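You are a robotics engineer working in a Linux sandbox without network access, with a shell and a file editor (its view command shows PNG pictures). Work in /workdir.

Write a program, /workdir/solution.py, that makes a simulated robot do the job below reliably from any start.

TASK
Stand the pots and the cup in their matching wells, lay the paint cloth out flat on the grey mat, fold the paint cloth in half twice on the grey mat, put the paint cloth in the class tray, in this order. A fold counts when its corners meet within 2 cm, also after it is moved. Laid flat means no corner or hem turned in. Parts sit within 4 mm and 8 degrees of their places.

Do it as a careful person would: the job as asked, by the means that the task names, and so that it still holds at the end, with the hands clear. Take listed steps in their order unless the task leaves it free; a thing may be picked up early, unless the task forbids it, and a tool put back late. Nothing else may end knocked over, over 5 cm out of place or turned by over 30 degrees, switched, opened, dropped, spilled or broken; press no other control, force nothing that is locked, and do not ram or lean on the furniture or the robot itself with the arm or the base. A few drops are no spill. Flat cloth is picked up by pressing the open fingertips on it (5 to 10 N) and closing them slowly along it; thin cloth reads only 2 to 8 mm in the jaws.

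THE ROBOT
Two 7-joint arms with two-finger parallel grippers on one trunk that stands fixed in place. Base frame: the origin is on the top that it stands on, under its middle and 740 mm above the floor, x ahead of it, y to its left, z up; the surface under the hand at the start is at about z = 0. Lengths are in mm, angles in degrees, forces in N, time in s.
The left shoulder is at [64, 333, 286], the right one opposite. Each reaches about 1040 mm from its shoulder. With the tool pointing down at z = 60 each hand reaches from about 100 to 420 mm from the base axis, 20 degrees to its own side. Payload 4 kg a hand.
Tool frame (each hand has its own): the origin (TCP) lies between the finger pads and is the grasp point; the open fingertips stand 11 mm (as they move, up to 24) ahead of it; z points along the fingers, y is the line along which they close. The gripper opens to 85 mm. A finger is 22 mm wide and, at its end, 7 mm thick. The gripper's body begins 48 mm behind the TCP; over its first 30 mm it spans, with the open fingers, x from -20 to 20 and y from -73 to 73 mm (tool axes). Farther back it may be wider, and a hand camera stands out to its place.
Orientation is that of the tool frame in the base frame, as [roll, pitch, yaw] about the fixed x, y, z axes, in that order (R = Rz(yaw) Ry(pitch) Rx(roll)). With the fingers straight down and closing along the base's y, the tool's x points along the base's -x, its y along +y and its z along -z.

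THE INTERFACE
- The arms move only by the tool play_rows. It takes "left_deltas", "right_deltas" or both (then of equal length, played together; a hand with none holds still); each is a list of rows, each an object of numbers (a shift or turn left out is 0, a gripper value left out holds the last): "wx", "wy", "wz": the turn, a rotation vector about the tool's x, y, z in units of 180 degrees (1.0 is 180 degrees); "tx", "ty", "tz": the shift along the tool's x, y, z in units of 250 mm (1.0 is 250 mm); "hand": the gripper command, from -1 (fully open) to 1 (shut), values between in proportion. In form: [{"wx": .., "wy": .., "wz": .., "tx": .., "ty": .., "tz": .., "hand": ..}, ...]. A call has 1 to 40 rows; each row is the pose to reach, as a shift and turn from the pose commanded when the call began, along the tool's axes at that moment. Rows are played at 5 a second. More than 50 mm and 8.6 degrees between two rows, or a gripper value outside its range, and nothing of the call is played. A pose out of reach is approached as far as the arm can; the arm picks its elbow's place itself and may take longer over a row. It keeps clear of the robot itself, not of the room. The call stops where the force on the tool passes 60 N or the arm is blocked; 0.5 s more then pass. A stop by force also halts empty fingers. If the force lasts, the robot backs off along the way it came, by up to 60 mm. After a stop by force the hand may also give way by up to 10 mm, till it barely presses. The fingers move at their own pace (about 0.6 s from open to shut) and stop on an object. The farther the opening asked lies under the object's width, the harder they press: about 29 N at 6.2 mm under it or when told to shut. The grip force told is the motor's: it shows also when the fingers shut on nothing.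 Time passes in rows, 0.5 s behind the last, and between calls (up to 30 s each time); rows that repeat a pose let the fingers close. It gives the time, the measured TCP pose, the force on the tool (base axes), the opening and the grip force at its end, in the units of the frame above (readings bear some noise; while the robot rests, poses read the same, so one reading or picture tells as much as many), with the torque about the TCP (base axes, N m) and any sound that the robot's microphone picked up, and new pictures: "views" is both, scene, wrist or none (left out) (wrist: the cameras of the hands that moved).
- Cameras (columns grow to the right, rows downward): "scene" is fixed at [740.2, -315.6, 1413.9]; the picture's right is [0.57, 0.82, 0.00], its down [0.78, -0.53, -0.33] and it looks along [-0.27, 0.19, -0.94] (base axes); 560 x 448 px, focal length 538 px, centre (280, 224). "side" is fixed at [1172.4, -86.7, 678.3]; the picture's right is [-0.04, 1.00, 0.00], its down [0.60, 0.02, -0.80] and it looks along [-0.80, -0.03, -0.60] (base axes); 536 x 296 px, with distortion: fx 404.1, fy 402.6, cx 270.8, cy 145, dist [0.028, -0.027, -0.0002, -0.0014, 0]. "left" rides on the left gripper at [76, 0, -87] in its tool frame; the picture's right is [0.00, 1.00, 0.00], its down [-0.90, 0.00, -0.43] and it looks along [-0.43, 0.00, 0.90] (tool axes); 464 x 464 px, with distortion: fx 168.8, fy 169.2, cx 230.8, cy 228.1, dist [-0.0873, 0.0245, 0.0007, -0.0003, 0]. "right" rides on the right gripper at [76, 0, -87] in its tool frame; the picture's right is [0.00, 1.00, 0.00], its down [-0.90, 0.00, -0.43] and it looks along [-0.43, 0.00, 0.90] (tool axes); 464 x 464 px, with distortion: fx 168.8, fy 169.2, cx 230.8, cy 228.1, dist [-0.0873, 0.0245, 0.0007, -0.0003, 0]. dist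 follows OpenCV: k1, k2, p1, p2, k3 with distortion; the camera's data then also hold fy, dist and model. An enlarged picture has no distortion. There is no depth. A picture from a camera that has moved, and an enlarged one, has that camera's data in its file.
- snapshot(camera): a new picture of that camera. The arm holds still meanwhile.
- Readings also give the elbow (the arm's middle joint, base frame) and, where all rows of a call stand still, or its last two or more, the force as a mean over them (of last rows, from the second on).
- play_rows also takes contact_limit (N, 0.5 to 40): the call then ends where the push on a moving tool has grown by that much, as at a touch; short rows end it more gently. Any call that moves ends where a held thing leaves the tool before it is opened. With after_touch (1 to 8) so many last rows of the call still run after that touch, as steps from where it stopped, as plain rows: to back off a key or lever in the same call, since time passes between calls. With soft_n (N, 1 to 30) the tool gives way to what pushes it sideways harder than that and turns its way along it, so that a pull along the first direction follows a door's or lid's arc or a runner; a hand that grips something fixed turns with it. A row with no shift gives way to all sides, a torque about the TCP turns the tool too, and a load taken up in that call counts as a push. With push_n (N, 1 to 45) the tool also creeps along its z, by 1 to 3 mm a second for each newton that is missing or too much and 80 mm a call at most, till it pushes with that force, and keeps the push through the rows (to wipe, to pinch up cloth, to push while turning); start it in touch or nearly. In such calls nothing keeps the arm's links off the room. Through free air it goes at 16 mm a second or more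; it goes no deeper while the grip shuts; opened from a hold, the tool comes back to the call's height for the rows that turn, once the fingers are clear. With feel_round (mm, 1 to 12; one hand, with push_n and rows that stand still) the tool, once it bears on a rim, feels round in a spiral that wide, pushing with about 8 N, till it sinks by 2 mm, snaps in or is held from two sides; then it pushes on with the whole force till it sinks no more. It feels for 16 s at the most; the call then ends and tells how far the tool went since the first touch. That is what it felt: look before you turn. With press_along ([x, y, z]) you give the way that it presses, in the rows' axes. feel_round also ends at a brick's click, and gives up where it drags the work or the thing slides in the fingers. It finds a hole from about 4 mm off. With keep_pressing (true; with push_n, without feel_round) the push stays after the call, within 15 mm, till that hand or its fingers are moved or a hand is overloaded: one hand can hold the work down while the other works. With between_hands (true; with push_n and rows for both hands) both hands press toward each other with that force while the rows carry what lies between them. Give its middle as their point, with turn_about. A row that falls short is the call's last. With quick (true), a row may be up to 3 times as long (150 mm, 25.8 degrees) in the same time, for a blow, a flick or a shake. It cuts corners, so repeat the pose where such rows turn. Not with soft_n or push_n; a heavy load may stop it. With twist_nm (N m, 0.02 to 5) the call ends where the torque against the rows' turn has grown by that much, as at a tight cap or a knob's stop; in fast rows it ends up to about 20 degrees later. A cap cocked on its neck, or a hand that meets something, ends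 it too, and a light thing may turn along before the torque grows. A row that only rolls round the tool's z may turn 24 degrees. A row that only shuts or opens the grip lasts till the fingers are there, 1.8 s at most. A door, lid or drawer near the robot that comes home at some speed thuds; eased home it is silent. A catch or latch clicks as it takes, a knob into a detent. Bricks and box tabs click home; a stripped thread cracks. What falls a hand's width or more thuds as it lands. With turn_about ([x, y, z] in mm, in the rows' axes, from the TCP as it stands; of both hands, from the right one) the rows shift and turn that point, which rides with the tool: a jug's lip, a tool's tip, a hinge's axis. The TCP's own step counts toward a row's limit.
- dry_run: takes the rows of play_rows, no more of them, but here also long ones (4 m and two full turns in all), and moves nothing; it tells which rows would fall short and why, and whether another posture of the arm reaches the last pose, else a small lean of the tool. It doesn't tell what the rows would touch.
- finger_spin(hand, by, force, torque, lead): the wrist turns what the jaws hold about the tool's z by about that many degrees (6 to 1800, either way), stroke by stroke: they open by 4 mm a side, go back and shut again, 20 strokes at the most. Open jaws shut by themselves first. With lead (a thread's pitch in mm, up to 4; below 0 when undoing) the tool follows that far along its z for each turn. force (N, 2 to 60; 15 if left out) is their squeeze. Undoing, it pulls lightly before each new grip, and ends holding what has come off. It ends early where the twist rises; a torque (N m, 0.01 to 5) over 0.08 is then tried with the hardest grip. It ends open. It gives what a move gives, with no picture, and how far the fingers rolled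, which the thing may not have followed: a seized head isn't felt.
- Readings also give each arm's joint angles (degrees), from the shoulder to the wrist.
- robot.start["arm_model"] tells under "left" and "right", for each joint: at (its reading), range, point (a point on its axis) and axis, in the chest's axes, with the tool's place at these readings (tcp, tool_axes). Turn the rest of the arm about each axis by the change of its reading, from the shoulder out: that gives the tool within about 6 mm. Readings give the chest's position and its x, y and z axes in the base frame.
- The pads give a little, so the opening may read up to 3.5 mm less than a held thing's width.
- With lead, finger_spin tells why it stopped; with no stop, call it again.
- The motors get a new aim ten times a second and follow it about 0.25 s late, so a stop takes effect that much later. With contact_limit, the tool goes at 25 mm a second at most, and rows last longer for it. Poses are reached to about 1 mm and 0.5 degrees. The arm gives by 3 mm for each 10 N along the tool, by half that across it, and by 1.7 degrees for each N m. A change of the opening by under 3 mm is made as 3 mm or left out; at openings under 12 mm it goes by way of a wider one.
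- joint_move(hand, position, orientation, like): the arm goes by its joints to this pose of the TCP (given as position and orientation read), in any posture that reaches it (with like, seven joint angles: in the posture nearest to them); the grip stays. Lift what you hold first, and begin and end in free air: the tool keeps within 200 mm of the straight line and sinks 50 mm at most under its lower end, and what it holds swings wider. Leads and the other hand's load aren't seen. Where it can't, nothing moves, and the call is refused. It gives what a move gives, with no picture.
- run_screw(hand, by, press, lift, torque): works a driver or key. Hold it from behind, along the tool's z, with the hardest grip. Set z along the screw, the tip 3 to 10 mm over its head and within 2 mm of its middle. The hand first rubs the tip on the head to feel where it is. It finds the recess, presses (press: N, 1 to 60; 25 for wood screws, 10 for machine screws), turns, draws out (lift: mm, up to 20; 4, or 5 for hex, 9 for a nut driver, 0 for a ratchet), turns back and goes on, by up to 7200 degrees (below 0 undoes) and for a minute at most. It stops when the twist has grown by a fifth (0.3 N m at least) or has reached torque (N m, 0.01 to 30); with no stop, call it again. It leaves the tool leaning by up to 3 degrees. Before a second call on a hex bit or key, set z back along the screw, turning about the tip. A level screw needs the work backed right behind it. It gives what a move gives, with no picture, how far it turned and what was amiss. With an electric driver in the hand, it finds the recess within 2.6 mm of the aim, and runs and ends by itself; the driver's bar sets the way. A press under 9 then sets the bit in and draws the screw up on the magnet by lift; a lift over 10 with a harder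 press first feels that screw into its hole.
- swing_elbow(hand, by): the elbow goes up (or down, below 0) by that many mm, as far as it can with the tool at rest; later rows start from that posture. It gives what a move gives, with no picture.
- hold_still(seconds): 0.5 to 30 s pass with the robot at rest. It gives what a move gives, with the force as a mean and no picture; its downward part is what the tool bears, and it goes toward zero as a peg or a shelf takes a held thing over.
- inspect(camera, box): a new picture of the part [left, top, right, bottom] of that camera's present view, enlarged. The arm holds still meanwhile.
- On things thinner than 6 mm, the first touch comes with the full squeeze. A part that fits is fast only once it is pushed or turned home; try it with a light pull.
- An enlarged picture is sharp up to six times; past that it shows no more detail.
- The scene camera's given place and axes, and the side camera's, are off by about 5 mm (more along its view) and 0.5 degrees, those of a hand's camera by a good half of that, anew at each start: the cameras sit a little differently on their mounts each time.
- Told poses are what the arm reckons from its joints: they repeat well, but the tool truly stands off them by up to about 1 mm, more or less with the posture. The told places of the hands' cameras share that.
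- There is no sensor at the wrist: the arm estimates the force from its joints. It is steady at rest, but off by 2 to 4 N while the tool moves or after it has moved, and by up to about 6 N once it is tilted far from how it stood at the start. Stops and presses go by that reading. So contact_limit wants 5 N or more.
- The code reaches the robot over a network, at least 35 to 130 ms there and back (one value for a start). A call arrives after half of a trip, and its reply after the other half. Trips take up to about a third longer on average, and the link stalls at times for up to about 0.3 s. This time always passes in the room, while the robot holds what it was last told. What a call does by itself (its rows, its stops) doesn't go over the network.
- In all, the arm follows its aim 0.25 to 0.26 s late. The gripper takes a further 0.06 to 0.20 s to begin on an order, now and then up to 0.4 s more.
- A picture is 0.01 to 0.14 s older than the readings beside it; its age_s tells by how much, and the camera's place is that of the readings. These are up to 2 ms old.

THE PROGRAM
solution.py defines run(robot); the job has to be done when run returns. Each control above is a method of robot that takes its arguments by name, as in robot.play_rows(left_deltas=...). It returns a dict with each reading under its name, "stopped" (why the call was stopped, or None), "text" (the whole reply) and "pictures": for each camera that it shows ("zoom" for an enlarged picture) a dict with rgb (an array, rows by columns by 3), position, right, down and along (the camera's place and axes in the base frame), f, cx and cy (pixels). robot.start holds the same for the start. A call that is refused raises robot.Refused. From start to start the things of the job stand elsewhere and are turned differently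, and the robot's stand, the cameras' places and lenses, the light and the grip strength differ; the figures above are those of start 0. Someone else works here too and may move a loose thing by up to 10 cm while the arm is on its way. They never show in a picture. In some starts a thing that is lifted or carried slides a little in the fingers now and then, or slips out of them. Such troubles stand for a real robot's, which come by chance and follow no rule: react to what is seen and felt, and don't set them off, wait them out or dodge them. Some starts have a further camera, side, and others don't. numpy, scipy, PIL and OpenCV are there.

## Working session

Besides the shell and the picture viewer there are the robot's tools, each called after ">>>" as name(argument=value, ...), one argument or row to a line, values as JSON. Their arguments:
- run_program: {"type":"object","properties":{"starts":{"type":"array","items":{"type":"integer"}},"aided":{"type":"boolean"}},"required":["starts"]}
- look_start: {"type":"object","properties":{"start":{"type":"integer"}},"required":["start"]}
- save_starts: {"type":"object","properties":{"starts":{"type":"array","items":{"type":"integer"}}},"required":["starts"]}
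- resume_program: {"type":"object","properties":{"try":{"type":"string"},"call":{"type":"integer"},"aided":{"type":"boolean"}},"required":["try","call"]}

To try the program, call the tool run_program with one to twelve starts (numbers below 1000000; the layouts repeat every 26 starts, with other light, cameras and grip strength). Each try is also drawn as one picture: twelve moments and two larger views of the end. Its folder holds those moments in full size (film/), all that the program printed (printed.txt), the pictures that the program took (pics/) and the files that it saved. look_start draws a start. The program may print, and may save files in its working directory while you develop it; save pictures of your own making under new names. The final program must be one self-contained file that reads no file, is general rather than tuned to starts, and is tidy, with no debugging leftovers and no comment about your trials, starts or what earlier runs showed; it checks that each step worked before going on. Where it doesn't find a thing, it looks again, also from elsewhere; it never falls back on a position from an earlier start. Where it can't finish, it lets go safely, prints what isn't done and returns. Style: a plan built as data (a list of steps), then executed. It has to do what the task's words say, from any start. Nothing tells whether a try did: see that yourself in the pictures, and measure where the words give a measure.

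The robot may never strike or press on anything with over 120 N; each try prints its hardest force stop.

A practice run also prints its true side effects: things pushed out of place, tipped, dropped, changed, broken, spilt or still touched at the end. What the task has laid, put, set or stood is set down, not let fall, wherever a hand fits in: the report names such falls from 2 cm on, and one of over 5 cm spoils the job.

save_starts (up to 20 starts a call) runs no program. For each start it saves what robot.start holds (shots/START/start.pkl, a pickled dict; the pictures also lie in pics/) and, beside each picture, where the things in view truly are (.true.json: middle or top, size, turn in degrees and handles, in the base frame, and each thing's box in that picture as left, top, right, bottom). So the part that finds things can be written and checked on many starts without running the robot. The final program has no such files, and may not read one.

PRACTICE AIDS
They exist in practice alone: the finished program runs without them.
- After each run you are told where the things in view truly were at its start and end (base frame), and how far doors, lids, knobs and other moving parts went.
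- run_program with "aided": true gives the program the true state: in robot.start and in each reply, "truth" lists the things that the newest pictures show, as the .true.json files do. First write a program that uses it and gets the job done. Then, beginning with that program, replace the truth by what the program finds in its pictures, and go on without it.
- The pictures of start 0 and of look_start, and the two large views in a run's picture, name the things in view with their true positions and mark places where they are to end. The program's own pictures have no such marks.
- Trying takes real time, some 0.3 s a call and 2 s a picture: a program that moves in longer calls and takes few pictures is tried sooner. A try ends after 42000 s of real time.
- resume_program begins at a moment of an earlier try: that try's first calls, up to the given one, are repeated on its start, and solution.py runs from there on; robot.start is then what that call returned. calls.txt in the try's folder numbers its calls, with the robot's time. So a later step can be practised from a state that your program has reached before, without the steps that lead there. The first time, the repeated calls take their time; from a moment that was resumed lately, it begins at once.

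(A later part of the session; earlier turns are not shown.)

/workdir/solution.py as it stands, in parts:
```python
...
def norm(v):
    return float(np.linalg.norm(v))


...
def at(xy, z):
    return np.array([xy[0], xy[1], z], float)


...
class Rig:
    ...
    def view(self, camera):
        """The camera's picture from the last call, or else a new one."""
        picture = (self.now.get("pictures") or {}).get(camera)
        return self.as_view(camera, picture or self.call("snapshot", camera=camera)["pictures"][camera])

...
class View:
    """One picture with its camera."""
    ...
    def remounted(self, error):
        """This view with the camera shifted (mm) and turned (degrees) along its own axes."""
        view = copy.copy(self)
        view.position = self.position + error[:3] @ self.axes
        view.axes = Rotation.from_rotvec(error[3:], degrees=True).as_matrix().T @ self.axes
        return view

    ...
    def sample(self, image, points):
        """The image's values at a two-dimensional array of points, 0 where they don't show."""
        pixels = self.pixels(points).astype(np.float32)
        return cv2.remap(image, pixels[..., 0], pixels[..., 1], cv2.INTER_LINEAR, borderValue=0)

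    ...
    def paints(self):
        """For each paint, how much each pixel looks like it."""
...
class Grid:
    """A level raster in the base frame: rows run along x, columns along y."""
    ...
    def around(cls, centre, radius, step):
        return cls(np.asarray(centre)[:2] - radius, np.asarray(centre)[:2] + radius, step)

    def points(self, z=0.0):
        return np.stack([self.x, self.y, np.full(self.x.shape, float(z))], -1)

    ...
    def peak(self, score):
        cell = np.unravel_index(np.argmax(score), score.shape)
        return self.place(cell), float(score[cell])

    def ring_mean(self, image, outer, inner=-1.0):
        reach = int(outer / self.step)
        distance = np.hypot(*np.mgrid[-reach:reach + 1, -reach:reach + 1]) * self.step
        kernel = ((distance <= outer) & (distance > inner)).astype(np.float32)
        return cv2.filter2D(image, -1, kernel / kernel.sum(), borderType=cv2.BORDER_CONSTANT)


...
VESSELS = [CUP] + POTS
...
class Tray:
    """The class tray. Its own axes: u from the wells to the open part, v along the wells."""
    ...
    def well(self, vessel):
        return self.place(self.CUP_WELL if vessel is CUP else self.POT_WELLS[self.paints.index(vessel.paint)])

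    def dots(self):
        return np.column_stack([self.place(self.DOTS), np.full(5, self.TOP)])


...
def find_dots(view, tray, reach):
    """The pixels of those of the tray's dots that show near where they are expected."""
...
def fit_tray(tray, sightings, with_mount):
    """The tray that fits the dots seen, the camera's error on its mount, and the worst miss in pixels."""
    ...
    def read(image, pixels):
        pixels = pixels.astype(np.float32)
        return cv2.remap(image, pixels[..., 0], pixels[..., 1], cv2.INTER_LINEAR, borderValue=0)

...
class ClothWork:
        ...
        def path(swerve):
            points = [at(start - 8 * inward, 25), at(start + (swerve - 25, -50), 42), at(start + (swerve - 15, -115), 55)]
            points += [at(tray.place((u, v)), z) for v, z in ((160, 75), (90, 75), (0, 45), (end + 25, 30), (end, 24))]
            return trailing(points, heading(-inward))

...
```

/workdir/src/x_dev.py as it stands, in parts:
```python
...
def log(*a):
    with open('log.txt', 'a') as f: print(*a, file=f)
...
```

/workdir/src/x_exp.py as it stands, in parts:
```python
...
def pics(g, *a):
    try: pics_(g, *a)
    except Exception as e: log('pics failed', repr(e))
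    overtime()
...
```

View /workdir/v/a.png

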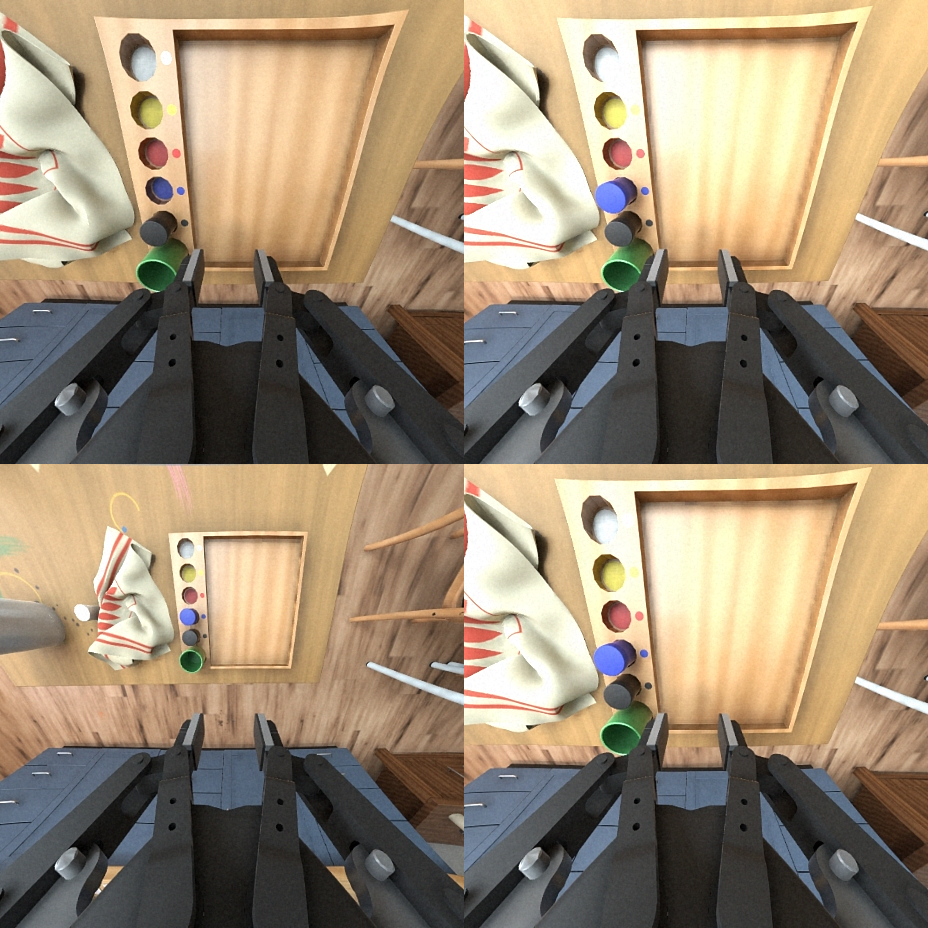

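```bash
cd /workdir; cat > t27.py <<'E'
import sys,json,cv2,numpy as np,importlib
import solution as S
S.log=lambda *a:None
def load(run,n,cam='right',gap=40,mount=None):
    j=json.load(open(f'runs/{run}/pics/{n}_{cam}.json'))
    p=dict(j); p['rgb']=cv2.imread(f'runs/{run}/pics/{n}_{cam}.png')[...,::-1]
    v=S.View(p,gap)
    return v.remounted(np.array(mount)) if mount is not None else v
if __name__=='__main__':
    print(json.load(open('runs/046_start119/pics/046_right.json')).keys())
    tray=S.Tray((493.0,-312.2),-0.87,['black','blue','red','yellow','white'])
    for n in ('033','046','047','048'):
        v=load('046_start119',n,mount=[1.91,-3.56,-2.8,-0.23,-0.38,-0.06])
        print(n,S.find_dots(v,tray,10).keys())
        for k,(dot,paint) in enumerate(zip(tray.dots(),tray.paints)):
            g=S.Grid.around(dot,24,0.5); pts=g.points(20); seen=v.sample(v.paints[paint]*v.clear,pts)
            sc=g.ring_mean(seen,3.0)-g.ring_mean(seen,8.0,6.0)
            place,sure=g.peak(sc*(np.hypot(g.x-dot[0],g.y-dot[1])<10))
            col=v.sample(v.rgb,pts); d=np.hypot(g.x-dot[0],g.y-dot[1])
            print('   ',paint,round(sure,2),(place-dot[:2]).round(1),np.median(col[d<2.5],axis=0).round(),np.median(col[(d>5.8)&(d<7)],axis=0).round())
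E
python3 t27.py
```

```text
dict_keys(['position', 'right', 'down', 'along', 'f', 'cx', 'cy', 'fy', 'dist', 'model', 'age_s'])
033 dict_keys([0, 1, 2, 3])
    black 0.98 [ 0.  -0.5] [58. 58. 57.] [181. 150. 112.]
    blue 0.99 [ 0.  -0.5] [ 89. 104. 211.] [231. 192. 157.]
    red 0.97 [ 0.  -0.5] [254. 113. 109.] [249. 209. 171.]
    yellow 1.0 [-0.5  0. ] [254. 254. 145.] [254. 229. 193.]
    white 0.45 [-0.5  1.5] [254. 254. 254.] [254. 232. 200.]
046 dict_keys([0, 1])
    black 0.98 [-0.5 -0.5] [71. 72. 72.] [216. 179. 136.]
    blue 0.99 [-0.5  0. ] [ 95. 113. 224.] [241. 202. 166.]
    red 0.27 [-0.5 -0.5] [253. 141. 140.] [255. 252. 212.]
    yellow 0.15 [-0.5 -0.5] [255. 254. 184.] [255. 255. 243.]
    white 0.06 [3.  9.5] [255. 255. 255.] [254. 254. 248.]
047 dict_keys([0, 1, 3, 4])
    black 0.75 [-1.  -0.5] [76. 71. 64.] [179. 154. 128.]
    blue 0.6 [-0.5 -0.5] [ 93.  96. 157.] [200. 176. 164.]
    red 0.35 [-0.5 -0.5] [236. 126. 118.] [255. 221. 194.]
    yellow 0.78 [-0.5 -0.5] [255. 254. 161.] [254. 240. 195.]
    white 0.86 [0. 0.] [254. 254. 252.] [253. 244. 213.]
048 dict_keys([0, 1])
    black 0.97 [ 0.  -0.5] [68. 69. 68.] [203. 169. 126.]
    blue 0.99 [ 0.  -0.5] [ 87. 102. 205.] [226. 187. 154.]
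    red 0.51 [ 0.  -0.5] [253. 133. 131.] [255. 245. 205.]
    yellow 0.52 [ 0.  -0.5] [254. 254. 172.] [255. 255. 230.]
    white 0.23 [-5.   8.5] [255. 254. 254.] [254. 254. 235.]
```

```bash
cd /workdir; python3 - <<'E'
import re,glob,collections,numpy as np
S=collections.defaultdict(list); E=collections.defaultdict(list)
for f in sorted(glob.glob('runs/0[2-4]*/log.txt')):
    for l in open(f):
        m=re.match(r'  seated\? (\w+)( pot)? \[\s*(\S+)\s+(\S+?)\s*\] (\S+) (.*)',l)
        if m: S[m[1]].append((float(m[5]),np.hypot(float(m[3]),float(m[4])),f[5:-8],m[6]))
        m=re.search(r'empty: (\[.+\])',l)
        if m:
            for p,s in eval(m[1]): E[p].append(s)
for p in S:
    a=sorted(S[p]); print(p,len(a),[(x[0],round(x[1],1),x[2],x[3]) for x in a[:5]]); print('    pct',np.percentile([x[0] for x in a],[5,25,50]).round(2),'empty',np.percentile(E[p],[50,90,100]).round(2) if E[p] else '')
E
for s in 114 115 116 122; do echo == $s; grep -v "^     \. \|^       !\|dry:\|  try \|  dots\|  over goal\|survey" runs/046_start$s/log.txt | sed -n '2,/DONE stand the white/p' | grep -v "^STOOD" | cut -c1-130 | tr '\n' '|' | sed 's/DONE stand the /\nDONE /g; s/  */ /g' | cut -c1-900; echo; done
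```

```text
cup 48 [(0.46, np.float64(2.7), '046_start114', '[354.0, -356.0, 36.0]'), (0.46, np.float64(3.4), '037_start17', '[499.0, -266.0, 36.0]'), (0.46, np.float64(3.7), '046_start114', '[355.0, -354.0, 36.0]'), (0.46, np.float64(3.9), '037_start17', ''), (0.46, np.float64(4.0), '037_start17', '[499.0, -266.0, 36.0]')]
    pct [0.46 0.7  0.76] empty 
black 37 [(0.69, np.float64(1.5), '037_start8', '[451.0, -347.0, 28.0]'), (0.96, np.float64(1.2), '046_start114', '[352.0, -313.0, 28.0]'), (1.04, np.float64(1.4), '034_start6', '[404.0, -364.0, 28.0]'), (1.05, np.float64(2.3), '034_start22', '[354.0, -514.0, 28.0]'), (1.05, np.float64(2.4), '037_start6', '[405.0, -363.0, 28.0]')]
    pct [1.02 1.19 1.24] empty [0.82 0.88 0.95]
blue 36 [(1.09, np.float64(1.7), '034_start22', '[353.0, -475.0, 28.0]'), (1.11, np.float64(2.1), '046_start116', '[404.0, -325.0, 28.0]'), (1.13, np.float64(1.3), '037_start22', '[354.0, -476.0, 28.0]'), (1.13, np.float64(2.9), '034_start6', '[404.0, -327.0, 28.0]'), (1.14, np.float64(0.8), '046_start114', '[351.0, -275.0, 28.0]')]
    pct [1.12 1.19 1.24] empty [0.72 0.8  0.84]
red 36 [(0.98, np.float64(2.3), '034_start22', '[355.0, -438.0, 28.0]'), (0.99, np.float64(1.5), '037_start22', '[357.0, -438.0, 28.0]'), (1.06, np.float64(2.3), '046_start116', '[405.0, -287.0, 28.0]'), (1.09, np.float64(1.4), '037_start6', '[405.0, -289.0, 28.0]'), (1.1, np.float64(1.7), '037_start4', '[404.0, -289.0, 28.0]')]
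    pct [1.04 1.15 1.18] empty [0.64 0.72 0.75]
yellow 36 [(0.83, np.float64(0.9), '037_start22', '[358.0, -401.0, 28.0]'), (0.86, np.float64(0.7), '034_start22', '[354.0, -400.0, 28.0]'), (0.96, np.float64(1.2), '046_start116', '[405.0, -250.0, 28.0]'), (0.96, np.float64(1.3), '037_start6', '[406.0, -251.0, 28.0]'), (0.96, np.float64(1.6), '034_start6', '[405.0, -250.0, 28.0]')]
    pct [0.94 1.02 1.04] empty [0.61 0.65 0.77]
white 38 [(0.47, np.float64(2.0), '046_start122', '[481.0, -346.0, 21.0]'), (0.64, np.float64(1.6), '037_start1', '[403.0, -211.0, 28.0]'), (0.7, np.float64(1.6), '037_start13', '[404.0, -217.0, 28.0]'), (0.72, np.float64(1.0), '037_start5', '[402.0, -211.0, 28.0]'), (0.72, np.float64(1.7), '037_start22', '[359.0, -363.0, 28.0]')]
    pct [0.69 0.77 0.9 ] empty [0.46 0.48 0.51]
== 114
tray [ 443.78 -260.97] 0.24 ['black', 'blue', 'red', 'yellow', 'white'] [-0.73 -1.19 -1.22 0.14 -0.13 -0.06] 0.2753750228202705|DONE find the tray and its wells 19.7| sight cup 0.96 [494.5 -68.9 30. ] 0.94 [496.0, -70.0, 30.0]| insert height 2.2| tray check 5 [[-0.0, -0.4], [0.1, -0.4]]| seated? cup [ 0.6 -0.6] 0.69 [354.0, -356.0, 36.0]| examine cup 3 Lie(centre=array([ 353.98694986, -355.15399608, 34.88144182]), axis=array([-0.04389028, 0.00457894, 0.99902586| insert height 0.95| tray check 5 [[-0.4, 0.3], [0.2, 0.3]]| seated? cup [0.4 3.7] 0.46 [355.0, -354.0, 36.0]| examine cup 3 Lie(centre=array([ 353.93485875, -354.20280411, 34.73615097]), axis=array([-0.01319052, 0.03722655, 0.99921979| insert height 0.9| tray check 5 [[-0.5, 0.6], [-0.1, 0.6]]| seated? cup [0.9 0.2] 0.69 [354.0, -356.0, 36.0]| examine cup 3 Lie(centre=array([ 354.35362464, -355.24365654, 34.98029394]), axis=array
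DONE cup in its well 142.6| sight black pot 0.99 [ 65.6 -89.1 22. ] 1.17 [67.0, -90.0, 22.0]| DROPPED| examine black pot 3 Lie(centre=array([ 276.66251499, -126.97618501, 13.70289557]), axis=array([-0.03858888, 0.9989083 , 0.02| examine black pot 3 Lie(centre=array([473.3292742 , 129.27915936, 20.57049359]), axis=array([0.01829788, 0.00288127, 0.99982843| tray check 5 [[-0.1, -0.0], [-0.1, -0.0]]| insert height 1.2| tray check 5 [[-0.7, 0.0], [0.2, -0.0]]| seated? black pot [-0.2 1.2] 0.96 [352.0, -313.0, 28.0]|
DONE black pot in its well 232.0| sight blue pot 0.99 [158.7 -69.8 22. ] 1.08 [160.0, -71.0, 22.0]| insert height 2.33| tray check 5 [[-1.3, -0.1], [-0.1, -0.1]]| seated? blue pot [0.5 0.6] 1.14 [351.0, -275.0, 28.0]|
DONE blue pot in its well 250.5| sight red pot 0.96 [ 366.1 -105.6 22. ] 1.08 [368.0, -106.0, 22.0]| insert height 2.5| tray check 5 [[0.1, -0.3], [0.2, -0.3]]| seated? red pot [ 0.7 -0.3] 1.15 [351.0, -237.0, 28.0]|
DONE red pot in its well 265.3| sight yellow pot 0.9 [ 86.3 -226.5 22. ] 1.04 [88.0, -228.0, 22.0]| insert height 2.54| tray check 5 [[-0.7, 0.1], [-0.5, 0.1]]| seated? yellow pot [-0.5 -0.5] 0.98 [351.0, -200.0, 28.0]|
DONE yellow pot in its well 286.4| sight white pot 0.94 [302.8 -73.5 22. ] 1.03 [304.0, -75.0, 22.0]| tray check 5 [[-0.7, -0.3], [-0.5, -0.3]]| insert height 1.8| tray check 5 [[-0.8, -0.1], [0.2, -0.2]]| seated? white pot [-1. -1.] 0.94 [352.0, -162.0, 28.0]|
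DONE white pot in its well 306.9|

== 115
tray [ 444.14 -261.12] -0.35 ['black', 'blue', 'red', 'yellow', 'white'] [ 3.43 -3.68 6.88 -0.16 -0.12 -0.04] 0.3062837056237413|DONE find the tray and its wells 20.4| sight cup 0.96 [532.5 -58.1 30. ] 1.05 [533.0, -60.0, 30.0]| insert height 10.6| felt 0.5| tray check 4 [[-1.3, -0.1], [-0.6, -0.1]]| seated? cup [-0.5 -0.8] 0.74 [353.0, -357.0, 36.0]|
DONE cup in its well 44.5| sight black pot 0.44 [66.3 -5.2 22. ] 0.34 [232.0, -116.0, 22.0]| examine black pot 3 Lie(centre=array([ 231.16215293, -115.1239471 , 20.29678507]), axis=array([-0.01588994, 0.02773523, 0.99| insert height -0.07| tray check 4 [[-1.5, 0.7], [0.1, 0.7]]| seated? black pot [0.7 1.1] 1.27 [350.0, -313.0, 28.0]|
DONE black pot in its well 82.4| sight blue pot 0.95 [89.7 2.6 22. ] 1.15 [90.0, 0.0, 22.0]| DROPPED| examine blue pot 3 Lie(centre=array([202.13859174, -77.69253817, 13.6083295 ]), axis=array([ 0.04446824, -0.99893764, 0.012090| examine blue pot 3 Lie(centre=array([478.57510521, 48.95250796, 14.39554046]), axis=array([ 0.66514889, -0.74669458, 0.004915| examine blue pot 3 Lie(centre=array([478.50785228, 50.04754007, 21.33522675]), axis=array([ 1.33911455e-02, -3.19144471e-04, | insert height 1.4| tray check 5 [[-0.4, 0.3], [-0.4, 0.3]]| seated? blue pot [0.2 0.5] 1.25 [350.0, -275.0, 28.0]|
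DONE blue pot in its well 191.2| sight red pot 0.97 [419.3 -81.3 22. ] 1.17 [420.0, -83.0, 22.0]| insert height 2.1| tray check 5 [[-0.8, -0.0], [-0.7, -0.0]]| seated? red pot [ 0.3 -0.1] 1.16 [350.0, -237.0, 28.0]|
DONE red pot in its well 206.9| sight yellow pot 0.96 [ 13.5 -83.2 22. ] 1.11 [14.0, -86.0, 22.0]| insert height 2.2| tray check 5 [[-0.2, 0.1], [-0.3, 0.1]]| seated? yellow pot [0.2 0.3] 1.08 [351.0, -199.0, 28.0]|
DONE yellow pot in its well 226.4| sight white pot 0.91 [ 115.1 -135.7 22. ] 1.08 [115.0, -137.0, 22.0]| insert height 1.8| tray check 5 [[-0.5, 0.1], [0.1, 0.1]]| seated? white pot [-0.2 0.6] 0.99 [352.0, -160.0, 28.0]|
DONE white pot in its well 243.7|

== 116
tray [ 496.52 -312.65] -0.36 ['black', 'blue', 'red', 'yellow', 'white'] [-1.79 -2.43 1.01 0.09 -0.25 -0.08] 0.2282743355504806|DONE find the tray and its wells 20.1| sight cup 0.97 [ 631. -114.8 30. ] 0.95 [630.0, -115.0, 30.0]| insert height 1.8| tray check 4 [[-0.3, 0.5], [-0.2, 0.5]]| seated? cup [1.6 0.1] 0.69 [406.0, -406.0, 36.0]| examine cup 3 Lie(centre=array([ 408.00594402, -406.69130864, 34.48893158]), axis=array([-0.03022683, 0.03542172, 0.99891523| insert height 0.2| tray check 5 [[0.2, 0.6], [0.2, 0.6]]| seated? cup [1. 3.9] 0.46 [405.0, -405.0, 36.0]| examine cup 3 Lie(centre=array([ 407.27045162, -406.21437914, 34.64436297]), axis=array([-0.02688356, 0.02317614, 0.99936987| insert height 1.1| tray check 4 [[0.4, 0.5], [0.1, 0.5]]| seated? cup [1.5 0.8] 0.7 [406.0, -405.0, 36.0]| examine cup 3 Lie(centre=array([ 407.84512268, -405.73737925, 34.94466626]), axis=array([-0.02
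DONE cup in its well 142.8| sight black pot 0.94 [ 175.5 -113.5 22. ] 1.26 [175.0, -114.0, 22.0]| insert height 2.4| tray check 5 [[-0.0, 0.5], [0.3, 0.5]]| seated? black pot [1.6 0.9] 1.09 [404.0, -363.0, 28.0]|
DONE black pot in its well 162.8| .elbow t=170.1 R638 r:[420.1,-250.2,249.8] F[-1,2,0] g39.9 q[10,12,-2,104,0,64,-13] | sight blue pot 0.98 [ 96.6 -55.8 22. ] 1.08 [95.0, -57.0, 22.0]| insert height 3.2| tray check 5 [[-0.6, 0.6], [0.8, 0.6]]| seated? blue pot [1.8 1.1] 1.11 [404.0, -325.0, 28.0]|
DONE blue pot in its well 191.9| sight red pot 0.97 [ 468.2 -110.1 22. ] 1.13 [466.0, -110.0, 22.0]| insert height 2.7| tray check 5 [[0.2, 0.1], [0.1, 0.1]]| seated? red pot [2.1 0.9] 1.06 [405.0, -287.0, 28.0]|
DONE red pot in its well 206.4| sight yellow pot 0.77 [ 183.6 -264.3 22. ] 0.91 [183.0, -264.0, 22.0]| insert height 2.78| tray check 5 [[-0.3, -0.2], [0.2, -0.2]]| seated? yellow pot [ 1.2 -0.2] 0.96 [405.0, -250.0, 28.0]|
DONE yellow pot in its well 229.4| sight white pot 0.87 [ 406.3 -148.1 22. ] 1.11 [406.0, -148.0, 22.0]| tray check 5 [[-0.3, 0.1], [0.1, 0.1]]| insert height 2.6| tray check 4 [[-0.4, -0.4], [0.6, -0.4]]| seated? white pot [1.4 0.1] 0.85 [405.0, -211.0, 28.0]|
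DONE white pot in its well 250.4|

== 122
tray [ 496.83 -313.04] 0.21 ['black', 'blue', 'red', 'yellow', 'white'] [ 1.2 0.53 1.19 0. -0.05 -0.03] 0.20116033768073294|DONE find the tray and its wells 23.3| sight cup 1.0 [ 526.4 -144.2 30. ] 1.07 [524.0, -144.0, 30.0]| insert height 11.8| felt 0.8| tray check 5 [[1.0, -2.4], [0.2, -2.4]]| seated? cup [-0.1 -0.1] 0.79 [406.0, -409.0, 36.0]|
DONE cup in its well 47.4| .elbow t=55.0 R235 r:[420.3,-250.0,249.9] F[1,1,0] g54.4 q[15,12,3,104,0,64,-12] | sight black pot 0.95 [ 191.7 -129.6 22. ] 1.42 [189.0, -129.0, 22.0]| insert height 16.0| felt 2.4| tray check 5 [[5.0, -2.8], [2.9, -2.8]]| seated? black pot [0.7 0.1] 1.3 [409.0, -370.0, 28.0]|
DONE black pot in its well 83.3| sight blue pot 0.99 [115.4 -54.6 22. ] 1.25 [113.0, -55.0, 22.0]| insert height 1.5| tray check 5 [[-0.2, -0.6], [0.1, -0.6]]| seated? blue pot [ 1.6 -0.8] 1.23 [410.0, -333.0, 28.0]|
DONE blue pot in its well 103.7| sight red pot 0.98 [ 648.5 -128.4 22. ] 1.21 [646.0, -128.0, 22.0]| insert height 1.2| tray check 5 [[-0.4, -0.7], [-0.0, -0.7]]| seated? red pot [ 1.6 -0.3] 1.18 [409.0, -294.0, 28.0]|
DONE red pot in its well 119.9| sight yellow pot 0.96 [ 295.5 -129. 22. ] 1.09 [294.0, -128.0, 22.0]| insert height 2.6| tray check 5 [[-0.1, -0.6], [0.2, -0.6]]| seated? yellow pot [1.4 0.1] 1.08 [408.0, -256.0, 28.0]|
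DONE yellow pot in its well 136.2| sight white pot 0.95 [ 449.2 -122.8 22. ] 1.2 [448.0, -122.0, 22.0]| tray check 5 [[-0.1, -0.7], [0.3, -0.7]]| insert height -0.4| tray check 5 [[0.0, -1.0], [0.2, -1.0]]| seated? white pot [ 1.9 -0.7] 0.47 [481.0, -346.0, 21.0]| examine white pot 3 Lie(centre=array([ 482.71218567, -346.6355802 , 20.55433459]), axis=array([-0.86315632, 0.50256328, 0.04| examine white pot 3 Lie(centre=array([345.74264052, 68.49901392, 21.62896045]), axis=array([ 0.00498087, -0.00174837, 0.99998| insert height 1.5| tray check 5 [[0.3, 0.2], [0.8, 0.2]]| seated? white pot [ 1. -0.4] 1.03 [407.0, -219.0, 28.0]|
DONE white pot in its well 221.0|
```

```bash
cd /workdir; head -12 runs/046_start114/calls.txt; cat > t28.py <<'E'
import re,glob,os,collections,numpy as np,sys
from t27 import *
from solution import *
def crescent(view,tray,vessel):
    top=at(tray.well(vessel),Tray.FLOOR+vessel.height)
    grid=Grid.around(top,vessel.rim,1.0); points=grid.points(top[2])
    below=points+(points-view.position)*(top[2]-Tray.TOP)/(view.position[2]-top[2])
    part=(np.hypot(grid.x-top[0],grid.y-top[1])<vessel.rim-3)&(np.linalg.norm(below[...,:2]-top[:2],axis=2)>vessel.rim+2)
    part&=view.sample(view.clear,points)>0.99
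    return (float(view.sample(view.paints[vessel.paint],points)[part].mean()) if part.sum()>20 else np.nan)
R=collections.defaultdict(list); N=collections.Counter()
for f in sorted(glob.glob('runs/03[47]*/log.txt')+glob.glob('runs/046*/log.txt')):
    run=f[5:-8]; txt=open(f).read()
    m=re.search(r'^tray \[(.*?)\] (\S+) (\[.*?\]) \[(.*?)\]',txt,re.M)
    if not m: continue
    tray=Tray(np.fromstring(m[1],sep=' '),float(m[2]),eval(m[3])); mount=np.fromstring(m[4],sep=' ')
    calls={}
    for l in open(f'runs/{run}/calls.txt'):
        q=re.match(r'\s*(\d+)\D+?([\d.]+) ?s',l)
        if q: calls.setdefault(round(float(q[2]),1),[]).append(int(q[1]))
    stood=[]
    for name,t in re.findall(r'^STOOD (\w+)(?: pot)? ([\d.]+)',txt,re.M):
        stood.append('green' if name=='cup' else name)
        ns=[n for n in calls.get(float(t),[]) if os.path.exists(f'runs/{run}/pics/{n:03d}_right.png')]
        if not ns: N['nopic']+=1; continue
        v=load(run,'%03d'%ns[0],gap=55 if name=='cup' else 40,mount=mount)
        d=find_dots(v,tray,10); N[len(d)]+=1
        if len(d)>=3: tray,_,miss=fit_tray(tray,[(v,d)],False); R['miss',1].append((round(miss,2),run,ns[0]))
        for ves in VESSELS: R[ves.paint,ves.paint in stood].append((round(crescent(v,tray,ves),2),run,ns[0]))
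print(N)
for k in sorted(R):
    a=sorted(x for x in R[k] if x[0]==x[0]); print(k,len(a),len(R[k]),a[:4] if k[1] and k[0]!='miss' else a[-4:])
E
python3 t28.py
```

```text
1 4.8 s play_rows
2 7.0 s play_rows
3 11.3 s play_rows
4 12.5 s play_rows
5 16.1 s play_rows
6 19.7 s play_rows
7 20.3 s dry_run
8 22.9 s play_rows
9 23.7 s play_rows
10 25.7 s play_rows
11 27.1 s play_rows
12 30.4 s play_rows
Counter({'nopic': 164, 4: 25, 5: 12, 3: 5, 2: 5, 0: 2, 1: 2})
('black', False) 15 15 [(0.03, '046_start104', 16), (0.05, '037_start7', 16), (0.05, '046_start119', 16), (0.06, '034_start16', 16)]
('black', True) 29 36 [(0.0, '034_start6', 55), (0.0, '037_start17', 125), (0.0, '037_start17', 165), (0.0, '037_start6', 53)]
('blue', False) 3 19 [(0.0, '037_start13', 28), (0.0, '037_start17', 125), (0.07, '046_start116', 82)]
('blue', True) 28 32 [(0.0, '034_start1', 37), (0.0, '034_start20', 35), (0.0, '034_start6', 55), (0.0, '037_start1', 37)]
('green', True) 34 51 [(0.0, '037_start13', 28), (0.0, '037_start17', 125), (0.0, '037_start17', 134), (0.59, '034_start6', 55)]
('miss', 1) 42 42 [(3.12, '037_start17', 165), (4.31, '034_start8', 53), (5.63, '034_start22', 56), (5.79, '037_start8', 96)]
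('red', False) 24 28 [(0.0, '046_start115', 35), (0.0, '046_start116', 82), (0.0, '046_start118', 16), (0.0, '046_start119', 16)]
('red', True) 23 23 [(0.0, '034_start1', 48), (0.0, '034_start16', 51), (0.0, '034_start17', 47), (0.0, '037_start1', 48)]
('white', False) 20 44 [(0.0, '046_start115', 35), (0.0, '046_start116', 82), (0.0, '046_start119', 56), (0.03, '046_start119', 46)]
('white', True) 6 7 [(0.0, '034_start7', 74), (0.0, '037_start17', 165), (0.0, '037_start31', 65), (0.0, '046_start114', 152)]
('yellow', False) 18 35 [(0.0, '046_start106', 44), (0.0, '046_start115', 35), (0.0, '046_start116', 82), (0.0, '046_start119', 46)]
('yellow', True) 15 16 [(0.0, '034_start14', 54), (0.0, '034_start22', 56), (0.0, '034_start4', 57), (0.0, '034_start6', 55)]
```

```bash
cd /workdir; grep -n "STOOD" runs/046_start114/log.txt | cut -c1-40; sed -n '14,20p;78,86p' runs/046_start114/calls.txt; ls runs/046_start114/pics | grep right.png | head -40 | tr '\n' ' '
```

```text
116:STOOD cup 142.6 empty: [('black', 0.
183:STOOD black pot 232.0 empty: []
203:STOOD blue pot 250.5 empty: []
223:STOOD red pot 265.3 empty: []
242:STOOD yellow pot 286.4 empty: []
263:STOOD white pot 306.9 empty: []
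14 34.4 s play_rows
15 35.9 s play_rows
16 36.1 s dry_run
17 37.7 s play_rows
18 37.7 s dry_run
19 41.9 s play_rows
20 41.9 s dry_run
78 157.3 s play_rows
79 159.7 s play_rows
80 161.8 s play_rows
81 163.1 s dry_run
82 165.2 s play_rows
83 165.3 s dry_run
84 169.7 s play_rows
85 169.8 s dry_run
86 174.5 s play_rows
000_right.png 001_right.png 002_right.png 004_right.png 005_right.png 007_right.png 008_right.png 011_right.png 016_right.png 020_right.png 022_right.png 025_right.png 027_right.png 034_right.png 038_right.png 040_right.png 043_right.png 045_right.png 052_right.png 056_right.png 058_right.png 061_right.png 063_right.png 070_right.png 074_right.png 076_right.png 079_right.png 081_right.png 088_right.png 091_right.png 094_right.png 099_right.png 101_right.png 102_right.png 105_right.png 107_right.png 109_right.png 116_right.png 124_right.png 126_right.png 
```

```bash
cd /workdir; python3 - <<'E'
s=open('t28.py').read()
a=s.index("    calls={}"); b=s.index("        v=load(")
s=s[:a]+'''    pics=sorted(int(p[-13:-10]) for p in glob.glob(f'runs/{run}/pics/???_right.png'))
    k=0; ev=[]
    for l in txt.split('\\n'):
        if l.startswith('     .') and re.search(r'\\] (right|right left|left right)$',l): k+=1
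        q=re.match(r'STOOD (\\w+)',l)
        if q: ev.append((q[1],k))
    stood=[]
    for name,k in ev[:6]:
        stood.append('green' if name=='cup' else name)
        ns=pics[k:k+1]
        if not ns or abs(json.load(open(f'runs/{run}/pics/{ns[0]:03d}_right.json'))['position'][2]-200)>4: N['nopic']+=1; continue
'''+s[b:]
open('t28.py','w').write(s)
E
python3 t28.py
```

```text
Counter({5: 128, 4: 82, 3: 4, 2: 1})
('black', False) 36 36 [(0.0, '046_start125', 20), (0.01, '034_start20', 20), (0.01, '037_start13', 20), (0.02, '046_start115', 25)]
('black', True) 179 179 [(0.71, '046_start115', 143), (0.76, '046_start115', 130), (0.79, '034_start16', 66), (0.81, '037_start16', 60)]
('blue', False) 72 72 [(0.0, '046_start123', 24), (0.0, '046_start123', 37), (0.0, '046_start125', 20), (0.0, '046_start125', 31)]
('blue', True) 143 143 [(0.99, '034_start6', 48), (0.99, '034_start6', 61), (0.99, '034_start6', 72), (0.99, '037_start6', 57)]
('green', True) 198 215 [(0.96, '034_start6', 48), (0.96, '034_start6', 61), (0.96, '034_start6', 72), (0.96, '037_start6', 57)]
('miss', 1) 214 214 [(2.04, '037_start22', 92), (2.06, '046_start116', 134), (2.13, '046_start122', 135), (2.14, '034_start22', 61)]
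('red', False) 108 108 [(0.0, '046_start123', 54), (0.0, '046_start125', 20), (0.0, '046_start125', 31), (0.0, '046_start125', 43)]
('red', True) 107 107 [(0.71, '046_start119', 60), (0.73, '046_start119', 73), (0.86, '034_start1', 63), (0.86, '034_start1', 93)]
('white', False) 178 180 [(0.0, '046_start125', 43), (0.0, '046_start125', 55), (0.0, '046_start125', 66), (0.01, '046_start119', 48)]
('white', True) 35 35 [(0.56, '034_start1', 93), (0.71, '046_start107', 89), (0.73, '037_start1', 109), (0.74, '034_start6', 86)]
('yellow', False) 144 144 [(0.0, '046_start125', 20), (0.0, '046_start125', 31), (0.0, '046_start125', 43), (0.0, '046_start125', 55)]
('yellow', True) 71 71 [(0.83, '034_start22', 73), (0.83, '046_start107', 89), (0.87, '037_start22', 76), (0.94, '037_start22', 92)]
```

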